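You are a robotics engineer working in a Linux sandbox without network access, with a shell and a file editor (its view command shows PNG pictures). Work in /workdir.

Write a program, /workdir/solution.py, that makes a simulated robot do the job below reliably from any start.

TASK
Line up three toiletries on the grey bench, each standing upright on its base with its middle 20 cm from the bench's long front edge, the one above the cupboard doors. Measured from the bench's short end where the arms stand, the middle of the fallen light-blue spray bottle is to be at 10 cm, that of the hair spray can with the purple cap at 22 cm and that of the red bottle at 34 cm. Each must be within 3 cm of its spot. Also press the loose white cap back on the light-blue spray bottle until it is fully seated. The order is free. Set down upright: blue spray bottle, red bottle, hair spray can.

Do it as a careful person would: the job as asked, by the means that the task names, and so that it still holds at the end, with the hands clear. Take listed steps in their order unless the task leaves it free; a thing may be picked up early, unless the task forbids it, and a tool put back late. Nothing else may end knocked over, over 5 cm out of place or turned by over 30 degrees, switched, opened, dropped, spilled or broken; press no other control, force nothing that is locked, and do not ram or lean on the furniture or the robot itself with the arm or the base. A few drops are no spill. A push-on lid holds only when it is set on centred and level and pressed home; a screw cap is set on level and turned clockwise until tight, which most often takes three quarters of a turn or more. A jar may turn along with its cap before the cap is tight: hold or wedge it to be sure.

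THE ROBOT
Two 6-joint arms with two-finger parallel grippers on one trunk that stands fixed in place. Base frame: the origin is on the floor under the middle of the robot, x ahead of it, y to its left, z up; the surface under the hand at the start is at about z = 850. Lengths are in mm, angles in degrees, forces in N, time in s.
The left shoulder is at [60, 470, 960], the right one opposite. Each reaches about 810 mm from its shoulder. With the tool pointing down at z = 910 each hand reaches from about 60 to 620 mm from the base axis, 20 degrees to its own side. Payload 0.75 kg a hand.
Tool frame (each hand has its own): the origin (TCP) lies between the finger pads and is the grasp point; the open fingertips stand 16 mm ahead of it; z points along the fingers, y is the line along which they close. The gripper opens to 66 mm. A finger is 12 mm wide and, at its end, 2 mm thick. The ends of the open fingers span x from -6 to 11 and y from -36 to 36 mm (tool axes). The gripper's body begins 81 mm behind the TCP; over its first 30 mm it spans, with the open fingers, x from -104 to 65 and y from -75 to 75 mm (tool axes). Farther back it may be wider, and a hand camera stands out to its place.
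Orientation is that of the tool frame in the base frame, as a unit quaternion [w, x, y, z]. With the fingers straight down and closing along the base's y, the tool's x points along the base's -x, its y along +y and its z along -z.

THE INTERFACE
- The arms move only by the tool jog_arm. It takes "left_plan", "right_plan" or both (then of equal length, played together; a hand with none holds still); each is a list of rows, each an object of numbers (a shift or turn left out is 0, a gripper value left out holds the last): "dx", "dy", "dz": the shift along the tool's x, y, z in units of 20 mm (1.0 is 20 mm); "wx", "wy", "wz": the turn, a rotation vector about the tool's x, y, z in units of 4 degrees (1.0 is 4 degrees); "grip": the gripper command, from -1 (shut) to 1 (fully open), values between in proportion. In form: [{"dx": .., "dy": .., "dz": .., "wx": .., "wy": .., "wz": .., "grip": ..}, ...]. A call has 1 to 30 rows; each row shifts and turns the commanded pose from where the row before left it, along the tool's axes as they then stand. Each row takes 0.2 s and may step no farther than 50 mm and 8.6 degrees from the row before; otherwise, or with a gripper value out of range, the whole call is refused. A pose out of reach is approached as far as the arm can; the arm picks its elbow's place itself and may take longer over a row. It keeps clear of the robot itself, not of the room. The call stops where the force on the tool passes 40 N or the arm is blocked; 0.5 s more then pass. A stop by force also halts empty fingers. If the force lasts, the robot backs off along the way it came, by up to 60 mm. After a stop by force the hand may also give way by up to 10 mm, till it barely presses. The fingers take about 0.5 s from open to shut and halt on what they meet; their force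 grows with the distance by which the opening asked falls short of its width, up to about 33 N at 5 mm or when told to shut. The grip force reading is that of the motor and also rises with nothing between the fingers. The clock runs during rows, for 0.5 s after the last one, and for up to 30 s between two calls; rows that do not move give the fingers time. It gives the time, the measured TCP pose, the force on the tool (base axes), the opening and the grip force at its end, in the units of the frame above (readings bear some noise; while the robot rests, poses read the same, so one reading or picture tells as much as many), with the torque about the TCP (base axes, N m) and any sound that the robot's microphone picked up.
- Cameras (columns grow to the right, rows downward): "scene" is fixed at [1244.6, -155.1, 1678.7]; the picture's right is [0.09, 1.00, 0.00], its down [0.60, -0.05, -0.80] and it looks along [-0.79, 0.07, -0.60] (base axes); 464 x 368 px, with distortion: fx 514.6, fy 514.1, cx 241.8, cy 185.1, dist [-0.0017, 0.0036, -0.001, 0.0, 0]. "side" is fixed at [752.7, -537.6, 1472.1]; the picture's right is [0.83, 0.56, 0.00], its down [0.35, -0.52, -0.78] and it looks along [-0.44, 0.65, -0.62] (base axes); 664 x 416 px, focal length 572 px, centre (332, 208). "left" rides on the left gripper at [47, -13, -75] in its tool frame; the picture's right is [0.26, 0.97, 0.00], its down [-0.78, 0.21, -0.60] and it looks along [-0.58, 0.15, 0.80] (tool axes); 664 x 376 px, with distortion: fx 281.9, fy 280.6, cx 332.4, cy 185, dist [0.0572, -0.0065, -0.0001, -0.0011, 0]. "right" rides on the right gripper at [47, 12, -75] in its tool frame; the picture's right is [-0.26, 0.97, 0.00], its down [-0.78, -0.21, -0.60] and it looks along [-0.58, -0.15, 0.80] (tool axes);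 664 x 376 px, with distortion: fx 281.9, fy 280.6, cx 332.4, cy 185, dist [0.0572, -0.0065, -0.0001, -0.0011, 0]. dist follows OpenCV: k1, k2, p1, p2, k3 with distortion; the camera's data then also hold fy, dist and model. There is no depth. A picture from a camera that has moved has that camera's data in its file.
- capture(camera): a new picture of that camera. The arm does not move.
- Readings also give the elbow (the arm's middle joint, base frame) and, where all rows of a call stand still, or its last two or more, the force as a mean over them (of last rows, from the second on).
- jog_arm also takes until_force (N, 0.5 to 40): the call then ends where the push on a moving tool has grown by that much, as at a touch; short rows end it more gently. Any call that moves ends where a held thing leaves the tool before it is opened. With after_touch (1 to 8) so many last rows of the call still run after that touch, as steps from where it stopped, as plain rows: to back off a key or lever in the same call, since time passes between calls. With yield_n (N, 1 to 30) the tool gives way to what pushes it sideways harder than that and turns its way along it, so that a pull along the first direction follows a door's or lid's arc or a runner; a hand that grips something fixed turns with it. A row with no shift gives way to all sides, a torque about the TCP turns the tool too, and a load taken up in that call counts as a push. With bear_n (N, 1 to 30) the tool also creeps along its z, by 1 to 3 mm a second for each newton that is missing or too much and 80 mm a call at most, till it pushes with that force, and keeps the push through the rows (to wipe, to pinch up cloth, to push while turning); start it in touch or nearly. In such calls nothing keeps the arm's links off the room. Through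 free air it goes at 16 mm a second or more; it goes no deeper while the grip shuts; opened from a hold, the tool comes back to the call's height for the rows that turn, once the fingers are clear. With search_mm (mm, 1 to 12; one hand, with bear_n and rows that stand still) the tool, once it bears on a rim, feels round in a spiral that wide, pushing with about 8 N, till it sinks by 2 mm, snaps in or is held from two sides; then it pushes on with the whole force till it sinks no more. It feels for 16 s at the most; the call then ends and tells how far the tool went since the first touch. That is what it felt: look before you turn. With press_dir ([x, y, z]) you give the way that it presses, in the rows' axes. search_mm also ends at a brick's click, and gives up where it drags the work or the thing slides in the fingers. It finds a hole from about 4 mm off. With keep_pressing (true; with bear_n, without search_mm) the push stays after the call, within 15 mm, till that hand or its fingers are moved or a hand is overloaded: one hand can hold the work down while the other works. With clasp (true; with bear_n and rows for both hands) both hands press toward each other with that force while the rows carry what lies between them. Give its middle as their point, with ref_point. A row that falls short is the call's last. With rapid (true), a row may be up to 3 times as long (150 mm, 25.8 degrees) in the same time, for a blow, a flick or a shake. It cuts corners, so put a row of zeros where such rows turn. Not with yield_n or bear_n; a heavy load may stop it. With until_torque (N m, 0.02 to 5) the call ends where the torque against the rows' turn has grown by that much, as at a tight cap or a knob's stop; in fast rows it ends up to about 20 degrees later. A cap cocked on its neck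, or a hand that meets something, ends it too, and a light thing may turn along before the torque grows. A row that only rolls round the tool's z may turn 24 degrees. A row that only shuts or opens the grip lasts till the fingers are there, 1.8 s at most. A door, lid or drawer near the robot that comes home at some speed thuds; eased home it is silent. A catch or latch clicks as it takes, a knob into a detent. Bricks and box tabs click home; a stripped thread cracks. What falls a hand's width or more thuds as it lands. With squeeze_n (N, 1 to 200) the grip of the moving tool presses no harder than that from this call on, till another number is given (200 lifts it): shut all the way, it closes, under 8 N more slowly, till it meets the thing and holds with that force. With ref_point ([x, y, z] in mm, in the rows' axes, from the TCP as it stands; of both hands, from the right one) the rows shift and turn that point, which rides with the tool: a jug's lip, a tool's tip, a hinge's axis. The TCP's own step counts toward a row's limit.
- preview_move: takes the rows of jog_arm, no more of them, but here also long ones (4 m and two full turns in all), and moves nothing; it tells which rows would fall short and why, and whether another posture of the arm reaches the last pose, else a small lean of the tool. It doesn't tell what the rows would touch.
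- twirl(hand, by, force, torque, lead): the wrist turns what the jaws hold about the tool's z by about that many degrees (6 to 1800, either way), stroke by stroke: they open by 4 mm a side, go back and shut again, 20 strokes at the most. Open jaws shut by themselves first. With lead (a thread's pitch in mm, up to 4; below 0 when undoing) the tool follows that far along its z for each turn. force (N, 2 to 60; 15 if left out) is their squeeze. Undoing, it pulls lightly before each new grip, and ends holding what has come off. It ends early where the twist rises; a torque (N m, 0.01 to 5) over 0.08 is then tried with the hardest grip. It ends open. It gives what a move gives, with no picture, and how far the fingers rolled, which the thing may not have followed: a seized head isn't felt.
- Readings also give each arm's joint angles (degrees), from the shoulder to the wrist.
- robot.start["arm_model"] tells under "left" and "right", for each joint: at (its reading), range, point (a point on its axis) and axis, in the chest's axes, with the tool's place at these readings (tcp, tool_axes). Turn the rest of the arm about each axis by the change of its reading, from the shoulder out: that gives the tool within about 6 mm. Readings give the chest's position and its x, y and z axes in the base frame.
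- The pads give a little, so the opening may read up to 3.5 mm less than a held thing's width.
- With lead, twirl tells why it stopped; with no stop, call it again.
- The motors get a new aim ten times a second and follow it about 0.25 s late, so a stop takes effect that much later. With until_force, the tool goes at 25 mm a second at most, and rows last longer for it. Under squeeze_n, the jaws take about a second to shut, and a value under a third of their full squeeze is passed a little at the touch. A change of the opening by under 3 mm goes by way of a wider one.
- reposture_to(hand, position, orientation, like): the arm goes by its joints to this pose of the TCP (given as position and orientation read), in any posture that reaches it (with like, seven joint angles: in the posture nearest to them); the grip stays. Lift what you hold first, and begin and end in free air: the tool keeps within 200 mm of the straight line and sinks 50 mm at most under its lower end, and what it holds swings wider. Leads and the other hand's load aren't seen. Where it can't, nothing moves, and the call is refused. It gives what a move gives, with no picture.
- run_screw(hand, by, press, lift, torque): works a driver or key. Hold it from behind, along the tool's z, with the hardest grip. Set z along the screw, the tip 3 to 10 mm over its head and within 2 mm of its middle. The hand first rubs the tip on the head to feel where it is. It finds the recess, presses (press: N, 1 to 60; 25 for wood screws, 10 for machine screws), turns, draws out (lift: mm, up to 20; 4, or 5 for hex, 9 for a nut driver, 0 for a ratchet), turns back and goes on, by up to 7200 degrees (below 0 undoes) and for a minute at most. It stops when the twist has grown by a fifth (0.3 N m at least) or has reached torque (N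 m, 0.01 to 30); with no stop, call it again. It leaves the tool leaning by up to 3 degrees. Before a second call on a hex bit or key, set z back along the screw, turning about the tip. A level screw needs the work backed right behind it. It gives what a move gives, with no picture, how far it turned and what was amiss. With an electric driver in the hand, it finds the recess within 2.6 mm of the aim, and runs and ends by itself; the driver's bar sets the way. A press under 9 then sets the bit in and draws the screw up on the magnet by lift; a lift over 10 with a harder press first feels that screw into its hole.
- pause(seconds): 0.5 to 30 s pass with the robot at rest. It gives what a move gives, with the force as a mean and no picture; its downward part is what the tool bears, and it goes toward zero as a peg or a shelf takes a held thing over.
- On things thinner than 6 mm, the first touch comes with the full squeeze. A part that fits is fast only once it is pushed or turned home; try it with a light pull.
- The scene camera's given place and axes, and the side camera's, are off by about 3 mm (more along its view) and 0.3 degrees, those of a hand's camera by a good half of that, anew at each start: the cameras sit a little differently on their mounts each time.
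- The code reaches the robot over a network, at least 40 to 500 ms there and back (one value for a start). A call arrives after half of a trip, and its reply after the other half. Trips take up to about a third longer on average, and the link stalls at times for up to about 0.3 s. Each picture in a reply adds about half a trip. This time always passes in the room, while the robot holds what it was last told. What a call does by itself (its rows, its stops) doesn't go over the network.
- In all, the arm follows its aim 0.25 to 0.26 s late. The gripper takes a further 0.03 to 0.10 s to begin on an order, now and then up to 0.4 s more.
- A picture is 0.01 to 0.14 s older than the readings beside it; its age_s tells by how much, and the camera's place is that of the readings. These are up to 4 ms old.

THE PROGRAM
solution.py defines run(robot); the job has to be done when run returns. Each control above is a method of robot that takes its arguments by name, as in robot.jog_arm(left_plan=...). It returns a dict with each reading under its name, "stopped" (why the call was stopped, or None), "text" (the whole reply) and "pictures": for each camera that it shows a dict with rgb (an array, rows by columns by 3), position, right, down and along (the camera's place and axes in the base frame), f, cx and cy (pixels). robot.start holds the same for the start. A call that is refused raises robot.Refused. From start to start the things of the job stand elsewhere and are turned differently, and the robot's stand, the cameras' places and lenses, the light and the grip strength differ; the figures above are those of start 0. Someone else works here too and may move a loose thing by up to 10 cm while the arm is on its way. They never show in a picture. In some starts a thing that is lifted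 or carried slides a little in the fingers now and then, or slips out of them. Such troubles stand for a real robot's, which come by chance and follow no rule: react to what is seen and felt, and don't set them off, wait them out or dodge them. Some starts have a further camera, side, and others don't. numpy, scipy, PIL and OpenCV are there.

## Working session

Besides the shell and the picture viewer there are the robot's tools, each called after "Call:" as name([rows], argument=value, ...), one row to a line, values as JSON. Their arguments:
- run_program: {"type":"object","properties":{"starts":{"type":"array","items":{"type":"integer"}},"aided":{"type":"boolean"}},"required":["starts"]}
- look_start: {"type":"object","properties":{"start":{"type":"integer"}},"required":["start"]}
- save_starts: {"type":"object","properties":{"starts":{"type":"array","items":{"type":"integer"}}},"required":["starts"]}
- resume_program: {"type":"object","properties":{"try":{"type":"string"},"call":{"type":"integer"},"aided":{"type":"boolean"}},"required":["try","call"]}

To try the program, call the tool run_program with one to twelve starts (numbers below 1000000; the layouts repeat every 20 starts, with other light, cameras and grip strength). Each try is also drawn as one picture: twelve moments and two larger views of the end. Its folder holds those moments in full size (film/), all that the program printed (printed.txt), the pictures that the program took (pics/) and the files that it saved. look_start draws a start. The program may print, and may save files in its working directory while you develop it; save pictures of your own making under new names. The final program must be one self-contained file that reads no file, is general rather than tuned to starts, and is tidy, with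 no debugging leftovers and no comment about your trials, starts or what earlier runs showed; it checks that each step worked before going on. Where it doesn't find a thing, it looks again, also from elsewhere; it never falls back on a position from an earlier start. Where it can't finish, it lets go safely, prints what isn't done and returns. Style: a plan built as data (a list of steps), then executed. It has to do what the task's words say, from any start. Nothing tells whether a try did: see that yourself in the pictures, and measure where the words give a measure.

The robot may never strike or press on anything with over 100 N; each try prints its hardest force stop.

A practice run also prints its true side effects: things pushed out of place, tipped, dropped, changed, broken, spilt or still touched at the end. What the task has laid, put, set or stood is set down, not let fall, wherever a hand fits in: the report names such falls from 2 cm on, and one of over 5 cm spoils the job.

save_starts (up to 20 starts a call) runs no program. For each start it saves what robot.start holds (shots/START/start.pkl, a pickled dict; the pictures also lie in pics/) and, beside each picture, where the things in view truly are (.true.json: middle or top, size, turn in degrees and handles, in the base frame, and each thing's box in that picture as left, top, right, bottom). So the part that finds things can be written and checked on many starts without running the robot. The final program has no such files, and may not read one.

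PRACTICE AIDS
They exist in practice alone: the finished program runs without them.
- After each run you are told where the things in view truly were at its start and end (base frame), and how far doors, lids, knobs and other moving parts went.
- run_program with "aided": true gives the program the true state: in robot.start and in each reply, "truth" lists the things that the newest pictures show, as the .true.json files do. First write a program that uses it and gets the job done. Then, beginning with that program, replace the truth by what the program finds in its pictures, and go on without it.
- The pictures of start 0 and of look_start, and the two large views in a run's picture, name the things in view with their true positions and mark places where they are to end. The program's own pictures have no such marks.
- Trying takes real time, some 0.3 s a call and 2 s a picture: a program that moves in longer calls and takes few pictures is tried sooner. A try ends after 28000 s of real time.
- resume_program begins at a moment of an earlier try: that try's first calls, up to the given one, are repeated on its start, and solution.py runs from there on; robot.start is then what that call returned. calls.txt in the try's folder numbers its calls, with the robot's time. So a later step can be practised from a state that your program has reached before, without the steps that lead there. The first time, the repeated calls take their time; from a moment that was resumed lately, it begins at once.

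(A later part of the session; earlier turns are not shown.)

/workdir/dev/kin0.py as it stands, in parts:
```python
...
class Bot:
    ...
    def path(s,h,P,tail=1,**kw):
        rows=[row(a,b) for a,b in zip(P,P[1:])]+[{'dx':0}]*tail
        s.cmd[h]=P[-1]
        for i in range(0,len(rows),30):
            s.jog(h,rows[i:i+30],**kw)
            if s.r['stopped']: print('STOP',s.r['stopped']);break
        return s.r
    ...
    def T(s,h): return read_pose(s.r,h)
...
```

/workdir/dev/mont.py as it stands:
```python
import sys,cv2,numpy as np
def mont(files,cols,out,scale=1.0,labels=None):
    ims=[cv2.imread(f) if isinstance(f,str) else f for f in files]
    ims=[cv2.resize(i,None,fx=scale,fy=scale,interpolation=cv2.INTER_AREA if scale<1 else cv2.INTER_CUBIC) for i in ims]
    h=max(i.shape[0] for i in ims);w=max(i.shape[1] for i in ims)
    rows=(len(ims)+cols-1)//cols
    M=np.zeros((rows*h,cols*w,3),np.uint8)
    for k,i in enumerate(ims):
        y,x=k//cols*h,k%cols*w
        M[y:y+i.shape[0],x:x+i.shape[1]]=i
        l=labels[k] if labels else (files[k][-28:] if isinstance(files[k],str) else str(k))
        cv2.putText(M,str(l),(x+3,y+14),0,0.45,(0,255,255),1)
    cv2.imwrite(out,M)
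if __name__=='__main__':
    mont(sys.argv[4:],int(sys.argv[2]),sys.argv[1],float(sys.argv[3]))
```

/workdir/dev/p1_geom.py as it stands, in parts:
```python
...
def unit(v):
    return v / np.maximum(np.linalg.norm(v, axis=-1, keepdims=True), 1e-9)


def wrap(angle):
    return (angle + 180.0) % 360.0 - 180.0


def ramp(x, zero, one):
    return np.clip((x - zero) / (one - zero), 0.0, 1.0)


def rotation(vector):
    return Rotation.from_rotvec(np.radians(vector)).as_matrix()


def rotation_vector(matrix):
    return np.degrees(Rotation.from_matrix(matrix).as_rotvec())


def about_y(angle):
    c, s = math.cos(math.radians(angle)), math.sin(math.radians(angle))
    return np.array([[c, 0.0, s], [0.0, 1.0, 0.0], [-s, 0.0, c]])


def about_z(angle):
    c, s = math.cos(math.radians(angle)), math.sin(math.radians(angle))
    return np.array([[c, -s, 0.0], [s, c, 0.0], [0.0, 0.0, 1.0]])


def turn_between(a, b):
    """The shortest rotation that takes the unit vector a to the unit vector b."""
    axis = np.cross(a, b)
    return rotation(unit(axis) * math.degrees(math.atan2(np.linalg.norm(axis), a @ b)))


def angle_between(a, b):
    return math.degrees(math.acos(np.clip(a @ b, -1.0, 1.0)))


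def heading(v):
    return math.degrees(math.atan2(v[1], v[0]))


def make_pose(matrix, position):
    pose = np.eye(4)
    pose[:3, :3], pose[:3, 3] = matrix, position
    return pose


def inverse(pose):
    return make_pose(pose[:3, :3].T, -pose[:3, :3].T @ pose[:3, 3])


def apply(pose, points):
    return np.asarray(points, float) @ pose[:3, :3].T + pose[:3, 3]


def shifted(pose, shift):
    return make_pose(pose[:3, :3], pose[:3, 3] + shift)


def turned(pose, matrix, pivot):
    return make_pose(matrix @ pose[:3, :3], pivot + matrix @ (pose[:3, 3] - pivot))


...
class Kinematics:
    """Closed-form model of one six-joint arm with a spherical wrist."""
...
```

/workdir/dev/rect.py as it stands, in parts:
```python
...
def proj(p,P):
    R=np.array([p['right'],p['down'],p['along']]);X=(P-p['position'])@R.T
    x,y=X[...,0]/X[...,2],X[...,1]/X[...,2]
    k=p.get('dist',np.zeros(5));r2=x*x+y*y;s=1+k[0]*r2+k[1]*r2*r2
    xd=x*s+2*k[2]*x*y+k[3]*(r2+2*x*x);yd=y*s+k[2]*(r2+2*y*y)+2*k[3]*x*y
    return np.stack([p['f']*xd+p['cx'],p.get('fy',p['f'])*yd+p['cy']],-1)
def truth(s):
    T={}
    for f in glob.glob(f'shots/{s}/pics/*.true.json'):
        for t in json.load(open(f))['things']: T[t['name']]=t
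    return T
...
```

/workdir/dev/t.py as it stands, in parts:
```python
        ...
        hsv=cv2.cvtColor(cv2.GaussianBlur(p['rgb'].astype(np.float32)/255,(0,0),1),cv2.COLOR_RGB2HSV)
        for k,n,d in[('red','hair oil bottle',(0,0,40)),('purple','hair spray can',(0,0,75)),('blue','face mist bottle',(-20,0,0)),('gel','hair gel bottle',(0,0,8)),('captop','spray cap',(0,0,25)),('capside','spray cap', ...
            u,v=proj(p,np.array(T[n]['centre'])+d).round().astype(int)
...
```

```bash
cd /workdir; cat > dev/p2_shapes.py <<'E'
# ---------------------------------------------------------------- the things

class Shape:
    """A stack of rounded sections along z, with the colour of each band between them."""

    SIDES = 40

    def __init__(self, sections, power=2.0, creases=()):
        """sections: (z, half width, half depth, colour up to the next section)."""
        z, a, b, _ = zip(*sections)
        self.levels, self.wide, self.deep, self.power = np.array(z), np.array(a), np.array(b), power
        self.height, self.radius, self.thin = z[-1], max(a), max(b)
        self.round = power == 2.0
        rings, self.bands = [(0.0, 0.01, 0.01)], [sections[0][3]]
        for low, high in zip(sections, sections[1:]):
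            count = math.ceil((high[0] - low[0]) / 6.0)
            rings += list(np.linspace(low[:3], high[:3], count, endpoint=False))
            self.bands += [low[3]] * count
        rings = np.array(rings + [sections[-1][:3], (z[-1], 0.01, 0.01)])
        self.bands = np.array(self.bands + [sections[-1][3]])
        around = np.linspace(0, 2 * np.pi, self.SIDES, endpoint=False)
        c, s = np.cos(around), np.sin(around)
        scale = (np.abs(c) ** power + np.abs(s) ** power) ** (-1 / power)
        grid = np.stack([np.outer(rings[:, 1], c * scale), np.outer(rings[:, 2], s * scale),
                         np.outer(rings[:, 0], np.ones(self.SIDES))], axis=-1)
        following = np.roll(grid, -1, axis=1)
        self.centres = ((grid[:-1] + grid[1:] + following[:-1] + following[1:]) / 4).reshape(-1, 3)
        self.normals = unit(np.cross(following[:-1] - grid[1:], following[1:] - grid[:-1])).reshape(-1, 3)
        face = np.arange(len(self.centres)).reshape(-1, self.SIDES)
        self.colours = np.repeat(self.bands, self.SIDES)
        self.starts = np.vstack([grid[1:-2].reshape(-1, 3), grid[1:-1].reshape(-1, 3)])
        self.ends = np.vstack([grid[2:-1].reshape(-1, 3), following[1:-1].reshape(-1, 3)])
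        self.faces = np.array([np.concatenate([face[1:-1].ravel(), face[:-1].ravel()]),
                               np.concatenate([np.roll(face, 1, axis=1)[1:-1].ravel(), face[1:].ravel()])])
        self.marked = np.isin(self.starts[:, 2], creases) & (self.starts[:, 2] == self.ends[:, 2])

    def outline(self, eye):
        """The edges that show from the eye: starts, ends, a point on the face each bounds, its colour."""
        facing = np.sum(self.normals * (eye - self.centres), axis=1) > 0
        first, second = facing[self.faces]
        shown = (first != second) | (self.marked & first & second)
        stronger = np.isin(self.colours[self.faces[0]], ("blue", "purple", "bright"))
        face = np.where(first & (stronger | ~second), self.faces[0], self.faces[1])[shown]
        inner = self.centres[face] - np.where((first != second)[shown, None], self.normals[face], 0.0)
        return self.starts[shown], self.ends[shown], inner, self.colours[face]

    def contains(self, points, margin):
        z = points[..., 2]
        a = np.interp(z, self.levels, self.wide) + margin
        b = np.interp(z, self.levels, self.deep) + margin
        inside = np.abs(points[..., 0] / a) ** self.power + np.abs(points[..., 1] / b) ** self.power < 1
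        return inside & (z > -margin) & (z < self.height + margin)

    def distance(self, points):
        """About how far the points (own axes) lie outside."""
        z = points[:, 2]
        flat = self.radius - self.thin
        side = np.hypot(np.maximum(np.abs(points[:, 0]) - flat, 0.0), points[:, 1]) - self.thin
        end = np.maximum(-z, z - self.height)
        return np.hypot(np.maximum(side, 0.0), np.maximum(end, 0.0)) + np.minimum(np.maximum(side, end), 0.0)


def turned_shape(sections, creases=()):
    return Shape([(z, r, r, colour) for z, r, colour in sections], creases=creases)


SPRAY_BODY = [(0, 20.0, "white"), (2.5, 22.4, "white"), (6.5, 22.6, "blue"), (133, 22.6, "white"),
              (137, 20.5, "white")]
SPRAY = turned_shape(SPRAY_BODY + [(142, 14.0, "white"), (142.5, 12.3, "white"), (161, 12.3, "white"),
                                   (162, 11.3, "white"), (162.1, 3.0, "none"), (166.9, 3.0, "white"),
                                   (167, 7.8, "white"), (181, 7.8, "white")], creases=(6.5, 133))
CAP = turned_shape([(0, 16.3, "white"), (48, 16.2, "white"), (49, 15.4, "bright")], creases=(49,))
CAN = turned_shape([(0, 22.5, "none"), (3, 23.3, "purple"), (12, 23.3, "print"), (108, 23.3, "purple"),
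                    (118, 23.3, "none"), (123, 23.9, "purple"), (160, 23.7, "purple"),
                    (164.3, 22.2, "purple"), (166, 18.5, "purple")], creases=(123,))
RED = Shape([(z, a, b, "red") for z, a, b in
             [(0, 21.5, 11.0), (3, 24.5, 13.7), (10, 25.8, 15.0), (30, 27.2, 16.0), (60, 29.0, 16.8),
              (100, 31.0, 17.0), (124, 30.8, 17.0), (137, 28.7, 16.6), (150, 24.5, 15.6), (160, 23.5, 15.3),
              (172, 23.2, 15.2), (176, 20.5, 12.8)]], power=2.8)


class Thing:
    """What is believed about one thing. Its pose has the origin at its base and z along its axis."""

    def __init__(self, name, shape, colour, band):
        self.name, self.shape, self.colour, self.band = name, shape, colour, band
        self.pose = None
        self.resting = True

    @property
    def axis(self):
        return self.pose[:3, 2]

    @property
    def upright(self):
        return self.axis[2] > 0.9

    @property
    def middle(self):
        return self.at(self.shape.height / 2)

    def at(self, height):
        return self.pose[:3, 3] + height * self.axis

    def standing(self, x, y, yaw=0.0):
        return make_pose(about_z(yaw), (x, y, BENCH_Z))

    def lying(self, x, y, yaw):
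        """Flat on the bench, with its middle over x, y and its top toward yaw."""
        axes = about_z(yaw) @ about_y(90.0) @ about_z(90.0)
        return make_pose(axes, np.array([x, y, BENCH_Z + self.shape.thin]) - self.shape.height / 2 * axes[:, 2])

    def copy_at(self, pose):
        other = Thing(self.name, self.shape, self.colour, self.band)
        other.pose, other.resting = pose, self.resting
        return other

    def distance(self, points):
        return self.shape.distance(apply(inverse(self.pose), points))

    def hides(self, eye, points, margin):
        local = inverse(self.pose)
        eye, points = apply(local, eye), apply(local, points)
        rays = unit(eye - points)
        nearest = np.sum(((0, 0, self.shape.height / 2) - points) * rays, axis=1)
        steps = nearest[:, None] + np.linspace(-0.55, 0.55, 45) * self.shape.height
        between = (steps > 2.0) & (steps < np.linalg.norm(eye - points, axis=1)[:, None])
        probes = points[:, None] + steps[..., None] * rays[:, None]
        return (self.shape.contains(probes, margin) & between).any(axis=1)


def the_things():
    return {"spray": Thing("blue spray bottle", SPRAY, "blue", (12, 128)),
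            "can": Thing("hair spray can", CAN, "purple", (127, 160)),
            "red": Thing("red bottle", RED, "red", (10, 165)),
            "cap": Thing("white cap", CAP, "bright", (49, 49))}


E
cat > dev/p3_vision.py <<'E'
# ---------------------------------------------------------------- pictures

class View:
    """One picture, its camera, and the parts of the robot that may hide things in it."""

    def __init__(self, picture, robot_parts, tool=None):
        self.rgb = np.asarray(picture["rgb"], np.float32)[..., :3] / 255
        self.focal = np.array([picture["f"], picture.get("fy", picture["f"])])
        self.centre = np.array([picture["cx"], picture["cy"]])
        self.distortion = np.array(picture.get("dist", np.zeros(5)), float)
        axes = np.column_stack([picture["right"], picture["down"], picture["along"]])
        self.given = make_pose(Rotation.from_matrix(axes).as_matrix(), picture["position"])
        self.pose = self.given.copy()
        self.robot_parts = robot_parts
        self.read_tool = tool
        self.doubt = np.array([0.3] * 3 + [3.5] * 3 if tool is None else [3.5] * 3 + [7.0] * 3)
        self.colours = self.sort_colours()

    def sort_colours(self):
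        hue, saturation, value = cv2.split(cv2.cvtColor(cv2.GaussianBlur(self.rgb, (0, 0), 0.7), cv2.COLOR_RGB2HSV))

        def tint(middle, width, least, darkest):
            return (ramp(np.abs(wrap(hue - middle)), width + 8, width) * ramp(saturation, least, least + 0.13)
                    * ramp(value, darkest, 1.6 * darkest))

        white = ramp(saturation, 0.36, 0.24) * ramp(value, 0.12, 0.22)
        purple = tint(276, 16, 0.24, 0.07)
        return {"red": tint(6, 12, 0.5, 0.09), "purple": purple, "blue": tint(201, 9, 0.24, 0.22),
                "white": white, "bright": white * value, "print": np.maximum(white, purple)}

    @property
    def eye(self):
        return self.pose[:3, 3]

    @property
    def tool(self):
        """Where the hand that carries this camera truly is, as far as the fit tells."""
        return self.pose @ inverse(self.given) @ self.read_tool

    def project(self, points):
        """Pixels of the points; those behind the camera land far outside."""
        local = (points - self.eye) @ self.pose[:3, :3]
        depth = np.maximum(local[..., 2], 1e-3)
        x, y = np.clip(local[..., 0] / depth, -2, 2), np.clip(local[..., 1] / depth, -2, 2)
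        k1, k2, p1, p2, k3 = self.distortion
        r2 = x * x + y * y
        radial = 1 + r2 * (k1 + r2 * (k2 + r2 * k3))
        bent = np.stack([x * radial + 2 * p1 * x * y + p2 * (r2 + 2 * x * x),
                         y * radial + p1 * (r2 + 2 * y * y) + 2 * p2 * x * y], axis=-1)
        return np.where(local[..., 2:] > 10.0, bent * self.focal + self.centre, -1e4)

    def frames(self, pixels, border=2.0):
        height, width = self.rgb.shape[:2]
        return np.all((pixels > border) & (pixels < (width - 1 - border, height - 1 - border)), axis=-1)

    @staticmethod
    def sample(image, pixels):
        flat = pixels.reshape(-1, 2).astype(np.float32)
        rows = np.resize(flat, (len(flat) // 1024 + 1, 1024, 2))
        values = cv2.remap(image, rows, None, cv2.INTER_LINEAR, borderMode=cv2.BORDER_REPLICATE)
        return values.reshape((-1,) + image.shape[2:])[:len(flat)].reshape(pixels.shape[:-1] + image.shape[2:])

    def shows(self, points, things=()):
        """Which points lie in the picture with neither the robot nor one of the things in front."""
        clear = self.frames(self.project(points))
        for_robot = apply(self.given @ inverse(self.pose), points)
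        for pose, hull in self.robot_parts:
            local = inverse(pose)
            margin = 1.5 if self.read_tool is not None and gap(pose, self.read_tool)[0] < 40 else 6.0
            clear &= ~hull.hides(apply(local, self.given[:3, 3]), apply(local, for_robot), margin)
        for thing in things:
            clear &= ~thing.hides(self.eye, points, 1.0)
        return clear


Outline = namedtuple("Outline", "points pixels normals lengths colours")


def visible_outline(view, thing, others):
    """Points on the thing's outline in the view, each with its outward direction in the picture."""
    starts, ends, inner, colours = thing.shape.outline(apply(inverse(thing.pose), view.eye))
    points = apply(thing.pose, (starts + ends) / 2)
    pixels = view.project(points)
    along = view.project(apply(thing.pose, ends)) - view.project(apply(thing.pose, starts))
    lengths = np.linalg.norm(along, axis=1)
    normals = unit(along[:, ::-1] * (1, -1))
    normals *= np.sign(np.sum(normals * (pixels - view.project(apply(thing.pose, inner))), axis=1))[:, None]
    keep = (colours != "none") & (lengths > 0.3) & (lengths < 200) & view.shows(points, others)
    keep &= ~thing.hides(view.eye, points, -0.8)
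    return Outline(points[keep], pixels[keep], normals[keep], lengths[keep], colours[keep])


def edge_strength(view, outline, pixels):
    """How much the picture at the pixels (outline points first) looks like that part of the outline."""
    normals = outline.normals.reshape((-1,) + (1,) * (pixels.ndim - 2) + (2,))
    along = normals[..., ::-1] * (1, -1)
    inner, outer = (sum(view.sample(view.rgb, pixels + side * normals + t * along) for t in (-1.2, 0, 1.2)) / 3
                    for side in (-1.0, 1.0))
    change = np.linalg.norm(inner - outer, axis=-1) / (0.1 + (inner + outer).mean(axis=-1) / 2)
    fitting = np.zeros(change.shape)
    for colour in set(outline.colours):
        mine = outline.colours == colour
        inside, outside = (view.sample(view.colours[colour], (pixels + side * normals)[mine]) for side in (-2.2, 2.2))
        if colour == "bright":
            fitting[mine] = ramp(inside - outside, 0.0, 0.08) * ramp(inside, 0.25, 0.4)
        elif colour in ("white", "print"):
            fitting[mine] = 0.6 * inside
        else:
            fitting[mine] = np.clip(1.5 * (inside - outside), 0.0, 1.0)
    return change, fitting * view.frames(pixels)


def find_edges(view, outline, reach):
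    """For each outline point the offset (px) to the likeliest edge, and the trust in it."""
    step = 0.5 if reach < 6 else 1.0
    offsets = np.arange(-reach - step, reach + 1.5 * step, step)
    change, fitting = edge_strength(view, outline, outline.pixels[:, None] + offsets[:, None] * outline.normals[:, None])
    before, here, after = change[:, :-2], change[:, 1:-1], change[:, 2:]
    trust = ramp(here, 0.04, 0.25) * fitting[:, 1:-1] * ((here >= before) & (here > after))
    best = np.argmax(trust * (1 + here) * np.exp(-(offsets[1:-1] / reach) ** 2), axis=1)
    at = np.arange(len(best)), best
    fine = 0.5 * (before[at] - after[at]) / np.minimum(before[at] - 2 * here[at] + after[at], -1e-6)
    return offsets[1:-1][best] + step * np.clip(fine, -0.5, 0.5), trust[at]


def support(view, thing, others):
    """The share of the visible outline that lies on an edge, and that outline's length in pixels."""
    outline = visible_outline(view, thing, others)
    if len(outline.points) < 6:
        return 0.0, 0.0
    offsets, trust = find_edges(view, outline, 3.0)
    weights = outline.lengths * np.where(np.isin(outline.colours, ("white", "print")), 0.4, 1.0)
    hits = ramp(trust, 0.05, 0.3) * ramp(np.abs(offsets), 2.2, 1.2)
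    return float(hits @ weights / weights.sum()), float(outline.lengths.sum())


def overall_support(views, thing, others):
    shares, lengths = np.array([support(view, thing, others) for view in views]).T
    weights = np.minimum(lengths, 150.0)
    return float(shares @ weights / max(weights.sum(), 40.0))


RESTING_DOUBT = np.array([0.02, 0.02, 40.0, 30.0, 30.0, 0.5])
LOOSE_DOUBT = np.array([8.0, 8.0, 8.0, 12.0, 12.0, 12.0])


def fit(views, things, others=(), reaches=(8, 6, 4, 3, 2.5), doubts=None, cameras=True):
    """Move the things, and the cameras within their doubt, until the outlines lie on the edges."""
    bodies = list(things) + list(views)
    pivots = [np.array([0, 0, t.shape.height / 2]) for t in things] + [np.zeros(3)] * len(views)
    priors = [t.pose.copy() for t in things] + [v.given if cameras else v.pose.copy() for v in views]
    doubts = list(doubts or [RESTING_DOUBT if t.resting else LOOSE_DOUBT for t in things])
    doubts += [v.doubt if cameras else np.full(6, 1e-3) for v in views]
    stiffness = np.concatenate(doubts) ** -2.0
    for reach in reaches:
        centres = [apply(body.pose, pivot) for body, pivot in zip(bodies, pivots)]
        rows, offsets, weights = [], [], []
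        for v, view in enumerate(views, len(things)):
            for t, thing in enumerate(things):
                outline = visible_outline(view, thing, [o for o in (*things, *others) if o is not thing])
                if len(outline.points) < 6:
                    continue
                offset, trust = find_edges(view, outline, reach)
                slope = np.sum((view.project(outline.points[:, None] + 0.1 * np.eye(3)) - outline.pixels[:, None])
                               * outline.normals[:, None], axis=-1) / 0.1
                row = np.zeros((len(slope), 6 * len(bodies)))
                for index, sign in ((t, 1), (v, -1)):
                    lever = np.radians(np.cross(outline.points - centres[index], slope))
                    row[:, 6 * index:6 * index + 6] = sign * np.hstack([lever, slope])
                rows.append(row)
                offsets.append(offset)
                weights.append(trust * outline.lengths * min(0.25, 80.0 / outline.lengths.sum()))
        if not rows:
            return
        rows, offsets, weights = np.vstack(rows), np.concatenate(offsets), np.concatenate(weights)
        drift = np.concatenate([np.r_[rotation_vector(body.pose[:3, :3] @ prior[:3, :3].T), centre - apply(prior, pivot)]
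                                for body, prior, pivot, centre in zip(bodies, priors, pivots, centres)])
        step = np.zeros(len(drift))
        for scale in (reach, reach / 2, reach / 3, reach / 4, reach / 4):
            robust = weights / (1 + ((offsets - rows @ step) / scale) ** 2) ** 2 / max(1.0, reach / 4) ** 2
            step = np.linalg.solve(rows.T @ (robust[:, None] * rows) + np.diag(stiffness),
                                   rows.T @ (robust * offsets) - stiffness * drift)
        for body, centre, change in zip(bodies, centres, step.reshape(-1, 6)):
            body.pose = shifted(turned(body.pose, rotation(change[:3]), centre), change[3:])


def picture_shifts(view, things, others, span, count=1):
    """The best shifts (px) of the things' outlines over the picture, each with its score."""
    stride = max(1.5, span / 18.0)
    line = np.arange(-span, span + 0.1, stride)
    shifts = np.stack(np.meshgrid(line, line), axis=-1)
    scores = np.zeros(shifts.shape[:2])
    for thing in things:
        outline = visible_outline(view, thing, [o for o in (*things, *others) if o is not thing])
        if len(outline.points) < 6:
            continue
        outline = Outline(*(field[::math.ceil(len(outline.points) / 70)] for field in outline))
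        change, fitting = edge_strength(view, outline, outline.pixels[:, None, None] + shifts)
        scores += np.tensordot(np.minimum(outline.lengths, 8.0), ramp(change, 0.04, 0.25) * fitting, 1)
    scores = cv2.GaussianBlur(scores, (0, 0), 0.9) * np.exp(-0.4 * np.sum(shifts ** 2, axis=-1) / span ** 2)
    peaks = scores >= cv2.dilate(scores, np.ones((5, 5)))
    return shifts[peaks][np.argsort(-scores[peaks])[:count]]


def swing_camera(view, shift):
    """Turn the camera so that what it sees moves by the shift (px)."""
    turn = turn_between(unit(np.r_[shift / view.focal, 1.0]), UP)
    view.pose = view.pose @ make_pose(turn, np.zeros(3))


# ---------------------------------------------------------------- finding things

SEARCH_X, SEARCH_Y = (200.0, 800.0), (-400.0, 220.0)


def colour_scores(view, thing, origins, axes):
    """For each pose (base point and axis): the thing's colour on its band, less that beside it."""
    low, high = thing.band
    image = view.colours[thing.colour]
    on_axis = origins[:, None] + np.linspace(low, high, 6 if high > low else 1)[:, None] * axes[:, None]
    rays = unit(on_axis[:, :1] - view.eye)
    across = unit(np.cross(rays, axes[:, None]))
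    if high > low:
        inner = np.concatenate([on_axis + s * 0.6 * thing.shape.thin * across for s in (-1, 0, 1)], axis=1)
        beyond = origins[:, None] + np.array([[-28.0], [thing.shape.height + 28.0]]) * axes[:, None]
        outer = np.concatenate([on_axis + s * (thing.shape.radius + 9) * across for s in (-1, 1)] + [beyond] * 2, axis=1)
    else:
        ahead = np.cross(axes[:, None], across)
        around = np.radians(np.arange(0, 360, 40))[:, None]
        ring = np.cos(around) * across + np.sin(around) * ahead
        inner, outer = on_axis + 0.65 * thing.shape.radius * ring, on_axis + 1.45 * thing.shape.radius * ring
    inside, outside = (view.sample(image, view.project(points)) for points in (inner, outer))
    if high > low:
        scores = inside.mean(axis=1) - 0.7 * outside.mean(axis=1)
    else:
        scores = 3.0 * (inside.min(axis=1) - np.sort(outside, axis=1)[:, -3:].mean(axis=1))
    return scores * view.frames(view.project(on_axis.mean(axis=1)))


def candidate_poses(views, thing, count):
    """The likeliest ways for the thing to stand or lie on the bench, from its colour alone."""
    found = []
    for yaws, stride in (([None], 4.0), (np.arange(0, 360, 15), 8.0)):
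        x, y = (v.ravel() for v in np.meshgrid(np.arange(*SEARCH_X, stride), np.arange(*SEARCH_Y, stride)))
        scores = []
        for yaw in yaws:
            base = thing.standing(0, 0) if yaw is None else thing.lying(0, 0, yaw)
            origins = np.column_stack([x, y, np.zeros(len(x))]) + base[:3, 3]
            total = np.zeros(len(x))
            for view in views:
                spot = view.project(origins + np.mean(thing.band) * base[:3, 2])
                near = view.sample(cv2.dilate(view.colours[thing.colour], np.ones((5, 5))), spot) > 0.3
                if near.any():
                    axes = np.tile(base[:3, 2], (near.sum(), 1))
                    total[near] += np.maximum(colour_scores(view, thing, origins[near], axes), 0.0)
            scores.append(total)
        scores = np.array(scores)
        for _ in range(count):
            turn, place = np.unravel_index(np.argmax(scores), scores.shape)
            if scores[turn, place] < 0.15:
                break
            if yaws[0] is None:
                poses = [thing.standing(x[place], y[place], yaw) for yaw in ([0] if thing.shape.round else (0, 45, 90, 135))]
            else:
                poses = [thing.lying(x[place], y[place], yaws[turn] + flip) for flip in (0, 180)]
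            found += [(scores[turn, place], pose) for pose in poses]
            scores[:, np.hypot(x - x[place], y - y[place]) < 30] = 0.0
    best = max((score for score, _ in found), default=0.0)
    return [pose for score, pose in found if score > (0.25 if thing.colour == "bright" else 0.6) * best]


def search(views, thing, others):
    """Look for a thing all over the bench. Gives its pose and the support for it."""
    best = None, 0.0
    before = [view.pose.copy() for view in views]
    for pose in candidate_poses(views, thing, 4 if thing.colour == "bright" else 2):
        trial = thing.copy_at(pose)
        trial.resting = True
        fit(views, [trial], others, reaches=(7, 5, 3, 2.5))
        quality = overall_support(views, trial, others) - (0.0 if trial.upright else 0.04)
        free = all(other.distance(np.array([trial.middle]))[0] > trial.shape.thin / 2 for other in others)
        if free and quality > best[1]:
            best = trial.pose, quality
        for view, camera in zip(views, before):
            view.pose = camera.copy()
    return best


E
cat > dev/build.sh <<'E'
#!/bin/bash
cd /workdir; cat dev/p[0-9]_*.py > dev/lib.py
E
chmod +x dev/build.sh; dev/build.sh
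cat > dev/util.py <<'E'
import sys;sys.path.insert(0,'/workdir/dev')
import pickle,json,glob,time
from lib import *
from mont import mont
from rect import truth
np.set_printoptions(precision=1,suppress=True,linewidth=200)
S0=pickle.load(open('/workdir/shots/0/start.pkl','rb'))
KIN={h:Kinematics(S0['arm_model'][h],S0['chest position']) for h in('left','right')}
def rpose(r,h):
    w,x,y,z=r[h+'_orientation']; return make_pose(Rotation.from_quat([x,y,z,w]).as_matrix(),r[h+'_position'])
def parts(r): return [p for h in KIN for p in KIN[h].parts(np.array(r[h+'_joint angles'])[Kinematics.MOVING],r[h+'_opening'])]
def mkview(r,c,pic=None): return View(pic or r['pictures'][c],parts(r),rpose(r,c) if c in KIN else None)
def draw(view,things,k=2,crop=None):
    im=cv2.resize((view.rgb[...,::-1]*255).astype(np.uint8),None,fx=k,fy=k,interpolation=cv2.INTER_CUBIC)
    for t in things:
        if t.pose is None: continue
        o=visible_outline(view,t,[x for x in things if x is not t and x.pose is not None])
        if len(o.points)<3: continue
        off,tr=find_edges(view,o,3.0)
        for p,a,b in zip(o.pixels,off,tr):
            cv2.circle(im,tuple(np.int32(np.round((p+0.5)*k-0.5))),1,(0,255,0) if b>0.15 and abs(a)<1.5 else (0,0,255),-1)
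    if crop is not None:
        c=np.int32(view.project(np.array(crop[0],float))*k);w=crop[1]
        im=cv2.copyMakeBorder(im,w,w,w,w,0);c=np.clip(c,0,[im.shape[1]-2*w,im.shape[0]-2*w]);im=im[c[1]:c[1]+2*w,c[0]:c[0]+2*w]
    return im
TN={'spray':'face mist bottle','can':'hair spray can','red':'hair oil bottle','cap':'spray cap'}
def truethings(T):
    th=the_things()
    for k,t in th.items():
        d=T.get(TN[k])
        if d is None: continue
        x,y,z=d['centre']
        t.pose=t.lying(x+9.5*np.cos(np.radians(d['yaw']-90)),y,d['yaw']-90) if d['tilt']>45 else t.standing(x,y,d['yaw'])
    return th
E
cat > dev/t_search.py <<'E'
from util import *
cams=sys.argv[1].split(',')
for s in map(int,sys.argv[2:]):
    r=pickle.load(open(f'/workdir/shots/{s}/start.pkl','rb'));T=truethings(truth(s))
    V=[mkview(r,c) for c in cams if c in r['pictures']];th=the_things();t0=time.time();done=[];out=''
    for k in('red','can','spray','cap'):
        th[k].pose,q=search(V,th[k],done)
        if th[k].pose is not None: done.append(th[k])
    fit(V,done)
    for k,t in th.items():
        if t.pose is None: out+=f' {k} NONE';continue
        e=t.middle-T[k].middle;a=(heading(t.pose[:3,0])-heading(T[k].pose[:3,0])+90)%180-90 if k=='red' else angle_between(t.axis,T[k].axis)
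        out+=f' | {k} {e[0]:4.0f} {e[1]:4.0f} a{a:4.0f} q'+'/'.join('%.2f'%support(v,t,[o for o in done if o is not t])[0] for v in V)
    print(s,out,'%.1fs'%(time.time()-t0))
E
cd dev; python3 t_search.py scene,side $(seq 0 19)
```

```text
Traceback (most recent call last):
  File "/workdir/dev/t_search.py", line 12, in <module>
    e=t.middle-T[k].middle;a=(heading(t.pose[:3,0])-heading(T[k].pose[:3,0])+90)%180-90 if k=='red' else angle_between(t.axis,T[k].axis)
               ^^^^^^^^^^^
  File "/workdir/dev/lib.py", line 310, in middle
    return self.at(self.shape.height / 2)
           ~~~~~~~^^^^^^^^^^^^^^^^^^^^^^^
  File "/workdir/dev/lib.py", line 313, in at
    return self.pose[:3, 3] + height * self.axis
           ~~~~~~~~~^^^^^^^
TypeError: 'NoneType' object is not subscriptable
```

```bash
cd /workdir; sed -i "s#glob.glob(f'shots#glob.glob(f'/workdir/shots#" dev/rect.py; export OMP_NUM_THREADS=1; (python3 dev/t_search.py scene,side $(seq 0 19) > /tmp/a.txt 2>&1 &) ; python3 dev/t_search.py scene $(seq 0 19) > /tmp/b.txt 2>&1; sleep 45; cat /tmp/a.txt /tmp/b.txt
```

```text
0  | spray   -1    2 a   0 q0.86/0.90 | can   -1    2 a   0 q0.93/0.80 | red   -1    3 a  -7 q0.77/0.99 | cap    0    2 a   0 q0.98/0.94 1.7s
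1  | spray  -45    1 a 180 q0.82/0.80 | can   -1    1 a   0 q0.93/0.93 | red   -1    1 a  21 q0.98/0.85 | cap   -1    0 a   0 q1.00/0.93 1.6s
2  | spray   -2    0 a   0 q0.88/0.81 | can   -3    1 a   0 q0.84/0.91 | red   -2    1 a  -4 q0.77/0.99 | cap   -1   -0 a   0 q0.98/0.98 1.3s
3  | spray  -40   -4 a 180 q0.83/0.91 | can    3   -4 a   0 q0.75/0.91 | red    3   -5 a  -2 q0.82/0.89 | cap    4   -4 a   0 q0.98/1.00 1.2s
4  | spray  -43    1 a 180 q0.85/0.80 | can    2    0 a   0 q0.91/0.92 | red    1   -0 a   3 q0.84/0.98 | cap    2    1 a   0 q0.96/0.98 1.2s
5  | spray   -0   -6 a   0 q0.85/0.82 | can    1   -6 a   0 q0.89/0.94 | red    1   -5 a   1 q0.83/0.95 | cap    2   -6 a   0 q0.97/0.99 1.3s
6  | spray    2   -2 a   0 q0.95/0.99 | can    2   -1 a   0 q0.90/0.88 | red    2   -3 a  -5 q0.78/0.93 | cap    2   -2 a   0 q0.95/0.99 1.3s
7  | spray   -7   -1 a   0 q0.78/0.89 | can   -6   -1 a   0 q0.83/0.90 | red   -4   -1 a  -2 q0.76/1.00 | cap   -5   -1 a   0 q0.94/0.99 1.2s
8  | spray   -4   -2 a   0 q0.93/0.83 | can   -4   -1 a   0 q0.85/0.89 | red   -4    0 a   1 q0.96/0.96 | cap   -3   -1 a   0 q0.95/0.96 1.3s
9  | spray   -6    0 a   0 q0.85/0.93 | can   -5   -0 a   0 q0.89/0.90 | red   -3    0 a   2 q0.97/0.98 | cap   -4   -0 a   0 q0.97/0.99 1.2s
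10  | spray   -4    2 a   0 q0.95/0.94 | can   -3    3 a   0 q0.79/0.88 | red   -3    3 a   7 q0.95/0.99 | cap   -3    3 a   0 q0.97/1.00 1.2s
11  | spray   -3    1 a   0 q0.96/0.95 | can   -2    2 a   0 q0.86/0.84 | red   -2    2 a   6 q0.78/0.92 | cap   -2   -0 a   0 q0.89/0.97 1.3s
12  | spray   -2   -1 a   0 q0.95/0.85 | can   -1   -1 a   0 q0.90/0.92 | red   -0   -1 a  -3 q1.00/0.92 | cap    0   -2 a   0 q1.00/0.97 1.2s
13  | spray   -3   -0 a   0 q0.90/0.92 | can   -3    1 a   0 q0.84/0.87 | red   -2    0 a  -2 q0.92/0.71 | cap   -2   -1 a   0 q0.98/0.98 1.4s
14  | spray    1    5 a   0 q0.92/0.89 | can    1    5 a   0 q0.83/0.87 | red   -0    7 a -31 q0.91/0.92 | cap    2    4 a   0 q0.98/0.97 1.6s
15  | spray   -0    2 a   0 q0.94/0.99 | can    0    2 a   0 q0.89/0.84 | red   -0    3 a -31 q0.71/0.81 | cap    0    2 a   0 q0.98/0.99 1.3s
16  | spray   -2   -3 a   0 q0.97/0.94 | can   -1   -3 a   0 q0.48/0.81 | red   -1   -2 a  -5 q0.95/0.81 | cap   -1   -3 a   0 q0.98/0.97 1.3s
17  | spray    3    1 a   0 q0.86/0.88 | can    6    0 a   0 q0.91/0.89 | red    4   -0 a  -1 q0.95/0.78 | cap    6    1 a   0 q0.97/0.97 1.3s
18  | spray    5    2 a   0 q0.90/0.85 | can    6    1 a   0 q0.77/0.95 | red    4    4 a -14 q0.80/0.82 | cap    7    2 a   0 q0.98/0.96 1.3s
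19  | spray  -42    1 a 179 q0.81/0.74 | can    4    1 a   0 q0.93/0.88 | red    2    1 a  24 q0.93/1.00 | cap    2    1 a   0 q0.98/1.00 1.5s
0  | spray   -5    4 a   0 q0.86 | can   -4    4 a   0 q0.94 | red   -3    7 a -13 q0.90 | cap   -3    4 a   0 q0.98 0.9s
1  | spray   -4    8 a   0 q0.83 | can   -2    8 a   0 q0.93 | red   -1    7 a  -3 q0.97 | cap   -0    7 a   0 q1.00 0.8s
2  | spray   -2   -1 a   0 q0.89 | can   -2   -1 a   0 q0.83 | red   -6    3 a  38 q0.70 | cap   -1   -2 a   0 q0.98 0.8s
3  | spray    9   -6 a   0 q0.87 | can   12   -8 a   0 q0.74 | red    9   -6 a  -4 q0.85 | cap   12   -6 a   0 q0.97 0.8s
4  | spray    1   -1 a   0 q0.88 | can    5   -1 a   0 q0.90 | red    4   -3 a   4 q0.84 | cap    3    0 a   0 q0.95 0.8s
5  | spray    1   -7 a   0 q0.85 | can    1   -6 a   0 q0.87 | red    4   -7 a   2 q0.83 | cap    3   -8 a   0 q0.96 0.8s
6  | spray   -2    2 a   0 q0.98 | can   -2    4 a   0 q0.90 | red   -1    3 a  -5 q0.77 | cap   -1    2 a   0 q0.95 0.7s
7  | spray   -9   -1 a   0 q0.77 | can   -9   -1 a   0 q0.85 | red   -9    1 a  24 q0.90 | cap   -7   -2 a   0 q0.95 0.7s
8  | spray   -6    2 a   0 q0.93 | can   -6    3 a   0 q0.87 | red   -6    5 a  -0 q0.93 | cap   -5    2 a   0 q0.95 0.8s
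9  | spray   -7   -1 a   0 q0.85 | can   -6   -0 a   0 q0.88 | red   -4    0 a   9 q0.97 | cap   -6   -1 a   0 q0.97 0.8s
10  | spray   -4    5 a   1 q0.95 | can    6  -12 a   0 q0.56 | red   -2    6 a   6 q0.95 | cap   -4    6 a   0 q0.97 0.8s
11  | spray   -7    3 a   0 q0.95 | can   -7    6 a   0 q0.87 | red   -5    5 a  13 q0.77 | cap  -38  -74 a  90 q0.30 0.9s
12  | spray   -2  -11 a   0 q0.94 | can   -2  -10 a   0 q0.88 | red   -1  -10 a  15 q0.95 | cap   -1  -13 a   0 q1.00 0.8s
13  | spray   -3   -3 a   1 q0.89 | can   -3   -2 a   0 q0.84 | red   -2   -2 a  -4 q0.90 | cap   -2   -4 a   0 q0.97 0.9s
14  | spray    1    7 a   0 q0.92 | can    0    8 a   0 q0.82 | red   -1    9 a -32 q0.90 | cap    2    6 a   0 q0.98 0.8s
15  | spray   -8   -1 a   0 q0.94 | can   -6   -0 a   0 q0.87 | red   -6    1 a  24 q0.72 | cap   -7   -0 a   0 q0.98 0.8s
16  | spray   -4   -9 a   0 q0.96 | can  -55  -95 a  90 q0.38 | red   -3   -8 a   2 q0.96 | cap   -2  -10 a   0 q0.99 0.7s
17  | spray    9   -0 a   0 q0.85 | can   12   -1 a   0 q0.91 | red    8   -0 a -23 q0.94 | cap   12    1 a   0 q0.97 0.8s
18  | spray    5    5 a   1 q0.92 | can    4    6 a   0 q0.76 | red    4    7 a   3 q0.82 | cap    6    5 a   0 q0.98 0.8s
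19  | spray    4    1 a   0 q0.86 | can    8    1 a   0 q0.94 | red    4    1 a  26 q0.91 | cap    6    1 a   0 q0.98 0.9s
```

```bash
cd /workdir; export OMP_NUM_THREADS=1; cat > dev/t.py <<'E'
from util import *
def align(v,th):
    best=None
    for sh in picture_shifts(v,th,(),45,3):
        v.pose=v.given.copy();swing_camera(v,sh)
        fit([v],th,reaches=(14,12,10,8,6,4,3,2.5),doubts=[np.full(6,0.2)]*len(th))
        q=[support(v,t,[o for o in th if o is not t]) for t in th];sc=sum(a*min(b,300) for a,b in q)
        if best is None or sc>best[0]:best=sc,v.pose.copy(),q
    v.pose=best[1];return best[2]
def err(v):
    D=inverse(v.read_tool)@v.tool
    return 'world dp %s dr %s | tool dr %s'%(v.tool[:3,3]-v.read_tool[:3,3],rotation_vector(v.tool[:3,:3]@v.read_tool[:3,:3].T),rotation_vector(D[:3,:3]))
if __name__=='__main__':
  for s in range(0,12):
    r=pickle.load(open(f'/workdir/shots/{s}/start.pkl','rb'))
    for c in('right','left'):
        v=mkview(r,c);th=list(truethings(truth(s)).values());q=align(v,th)
        print(s,c,err(v),['%.1f/%d'%x for x in q])
  D=pickle.load(open('/workdir/runs/003_start0/data.pkl','rb'));ims=[]
  for i,(c,r) in enumerate(D['pics']):
    if i not in(1,2,3,4,7,8,9,10,11,12,13,14):continue
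    v0=mkview(D['log'][0],c,r['pictures'][c])
    L=min(D['log'],key=lambda l:np.linalg.norm(apply(rpose(l,c),(47,12 if c=='right' else -13,-75))-v0.given[:3,3]))
    v=mkview(L,c,r['pictures'][c]);T=truth(0);T.update({t['name']:t for t in (r['truth']['things'] if isinstance(r['truth'],dict) else r['truth'])})
    th=list(truethings(T).values());q=align(v,th);print(i,c,err(v),['%.1f/%d'%x for x in q],np.array(L[c+'_joint angles']).round())
    if i in(1,3,7,12,13,14):ims.append(draw(v,th,1.5)[:,200:800])
  mont(ims,3,'/workdir/pics/m.png')
E
python3 dev/t.py; cp dev/t.py dev/t_hand.py
```

```text
0 right world dp [ 4.6 -3.2 -0.8] dr [0.5 0.5 1. ] | tool dr [-0.5  0.5 -1. ] ['1.0/170', '0.0/0', '0.0/0', '1.0/283']
0 left world dp [-2.4  6.6  1.1] dr [-0.8  1.9 -0.6] | tool dr [0.8 1.9 0.7] ['1.0/43', '0.4/394', '0.9/421', '0.0/0']
1 right world dp [-1.8  0.9 -0.1] dr [1.1 0.  4.1] | tool dr [-1.1  0.  -4.1] ['0.9/139', '0.0/0', '0.0/0', '1.0/113']
1 left world dp [-8.3 -5.3  2.1] dr [-3.1  0.1  0.8] | tool dr [ 3.1  0.1 -0.8] ['1.0/78', '0.3/68', '0.9/349', '0.0/0']
2 right world dp [-0.3 -1.  -0.4] dr [1.  2.  2.7] | tool dr [-1.   2.  -2.8] ['0.6/171', '0.0/0', '0.0/0', '0.9/249']
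2 left world dp [-4.1  1.4 -0.2] dr [-2.   1.7  0.7] | tool dr [ 2.   1.7 -0.7] ['1.0/70', '0.3/85', '1.0/299', '0.0/0']
3 right world dp [-8.1  2.  -0.3] dr [ 3.5  1.4 -3.3] | tool dr [-3.5  1.5  3.2] ['0.8/254', '0.6/103', '0.0/0', '0.9/179']
3 left world dp [-1.3 -9.5  0.9] dr [ 1.4 -3.7  0.6] | tool dr [-1.4 -3.7 -0.6] ['0.8/180', '0.7/460', '0.9/354', '0.9/39']
4 right world dp [-2.9 -4.3 -4.9] dr [ 3.5  2.5 -3. ] | tool dr [-3.5  2.5  3. ] ['0.7/131', '0.0/0', '0.0/0', '1.0/299']
4 left world dp [-2.5  6.5  5.4] dr [ 0.1  1.5 -3.7] | tool dr [-0.1  1.5  3.7] ['0.0/0', '0.7/240', '1.0/283', '0.0/0']
5 right world dp [-5.  -2.8 -3.5] dr [ 1.   3.5 -1.8] | tool dr [-1.   3.5  1.8] ['0.9/392', '0.0/0', '0.0/0', '0.9/176']
5 left world dp [-8.2 -8.9  4.7] dr [-4.8 -0.4  1.4] | tool dr [ 4.8 -0.4 -1.4] ['0.0/0', '0.6/366', '0.9/284', '0.0/0']
6 right world dp [-0.4  2.9 -1. ] dr [-0.3 -1.7  0.6] | tool dr [ 0.4 -1.7 -0.6] ['0.9/244', '0.2/25', '0.0/0', '0.9/176']
6 left world dp [-0.8 -1.8 -2.8] dr [-2.1 -0.3 -2. ] | tool dr [ 2.1 -0.4  2. ] ['0.0/0', '0.8/200', '1.0/274', '0.0/0']
7 right world dp [ 3.6 -8.1 -0.8] dr [-1.8  2.2 -0.3] | tool dr [1.8 2.2 0.3] ['0.9/219', '0.0/0', '0.0/0', '1.0/255']
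7 left world dp [-8.5 -3.8  6.7] dr [-3.5  2.6  1.5] | tool dr [ 3.5  2.6 -1.4] ['1.0/55', '0.6/440', '1.0/236', '0.0/0']
8 right world dp [  9.   -2.6 -10.2] dr [-1.4 -1.9  2. ] | tool dr [ 1.4 -1.9 -1.9] ['0.5/137', '0.3/45', '0.0/0', '0.9/338']
8 left world dp [ 0.8 -5.9  3.8] dr [-1.7 -1.7 -0.7] | tool dr [ 1.7 -1.7  0.6] ['0.7/111', '0.8/215', '1.0/279', '1.0/25']
9 right world dp [-0.1  2.7 -3.4] dr [-1.5 -2.1 -0.9] | tool dr [ 1.5 -2.1  0.9] ['0.9/257', '0.0/0', '0.0/0', '0.9/168']
9 left world dp [-4.7  2.6  5.6] dr [-1.7  2.  -1.2] | tool dr [1.7 2.  1.3] ['0.0/0', '0.9/186', '1.0/271', '0.0/0']
10 right world dp [ 5.6 -2.8 -5.6] dr [ 1.6  0.6 -2.8] | tool dr [-1.6  0.6  2.8] ['1.0/167', '0.0/0', '0.0/0', '1.0/286']
10 left world dp [-6.5 -7.8  3.5] dr [-1.5 -1.9  2. ] | tool dr [ 1.5 -1.9 -2.1] ['0.8/170', '0.7/431', '1.0/296', '1.0/56']
11 right world dp [-6.7  3.8  5.7] dr [ 2.9 -1.8 -0. ] | tool dr [-3.  -1.8  0. ] ['0.9/167', '0.0/0', '0.0/0', '1.0/116']
11 left world dp [ 0.  -2.5  0.6] dr [-1.4  1.2  3.4] | tool dr [ 1.4  1.2 -3.4] ['0.9/169', '0.6/460', '0.9/254', '1.0/30']
1 right world dp [0.6 1.3 2.6] dr [-0.7 -0.6  0.6] | tool dr [ 1.  -0.3 -0.4] ['0.9/841', '0.5/122', '0.0/0', '0.7/475'] [46. 31.  0. 65.  4. 93. 25.]
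2 right world dp [3.2 1.5 1.7] dr [0.4 0.  0.8] | tool dr [-0.3 -0.3 -0.8] ['0.9/746', '0.0/0', '0.0/0', '0.0/0'] [41. 33.  0. 70. -0. 78. -4.]
3 right world dp [-0.8  1.4  2.7] dr [-0.5 -0.2  1.1] | tool dr [ 0.1  0.3 -1.2] ['0.6/355', '0.0/0', '1.0/140', '0.6/412'] [ 40.   0.   0. 125.   2.  35.  -6.]
4 right world dp [-0.7  0.5  2.9] dr [-0.5  0.1  1.2] | tool dr [-0.2  0.5 -1.2] ['0.7/597', '0.0/0', '1.0/330', '0.7/403'] [ 39.  -2.   0. 118.  10.  46. -27.]
7 right world dp [-0.9  1.4  4.5] dr [-0.4 -0.4  0.6] | tool dr [ 0.1  0.1 -0.8] ['0.8/534', '0.8/463', '1.0/206', '0.8/232'] [ 70. -14.   0. 130. -11.  30.  18.]
8 right world dp [-1.2 -1.2  2.1] dr [-0.4 -1.4  1.3] | tool dr [ 0.3 -0.7 -1.7] ['0.8/435', '0.5/195', '0.9/481', '0.0/0'] [ 59.   9.   0. 101. -14.  37.  23.]
9 right world dp [-0.5 -3.1  2.8] dr [-0.4 -0.2  0.7] | tool dr [-0.   0.2 -0.7] ['0.9/320', '0.9/216', '0.9/161', '1.0/68'] [ 37. -21.   0. 109.   4.  62.  -9.]
10 left world dp [-0.7  5.4 -2.1] dr [-1.3  1.8  0.9] | tool dr [ 1.3  0.2 -2. ] ['0.8/159', '0.7/120', '1.0/323', '0.0/0'] [ 51. -23.   0. 122.  -1.  46.   1.]
11 left world dp [ 6.9  7.8 -1. ] dr [0.3 1.6 1.5] | tool dr [-0.4  1.3 -1.8] ['0.7/88', '0.0/0', '0.7/582', '0.0/0'] [ 48.   3.   0. 121.   5.  11.  -6.]
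12 left world dp [1.1 9.6 1.5] dr [-3.1  0.5  2.8] | tool dr [-1.3 -2.9 -2.7] ['0.7/142', '0.9/89', '0.9/562', '0.0/0'] [ 27.  12.   0. 108.  56.  43. -90.]
13 left world dp [ 7.3 12.7 -3.4] dr [-0.5  1.6 -0.8] | tool dr [ 1.2  1.4 -0.1] ['0.0/31', '0.0/0', '0.8/550', '0.0/0'] [ 72.  17.   0. 101. 127. -48. -91.]
14 left world dp [5.1 9.1 0. ] dr [-0.1  1.3  2. ] | tool dr [-0.7  0.5 -2.2] ['0.7/265', '0.8/509', '1.0/51', '0.8/37'] [ 72.  -5.   0. 138.  79. -10. -71.]
```

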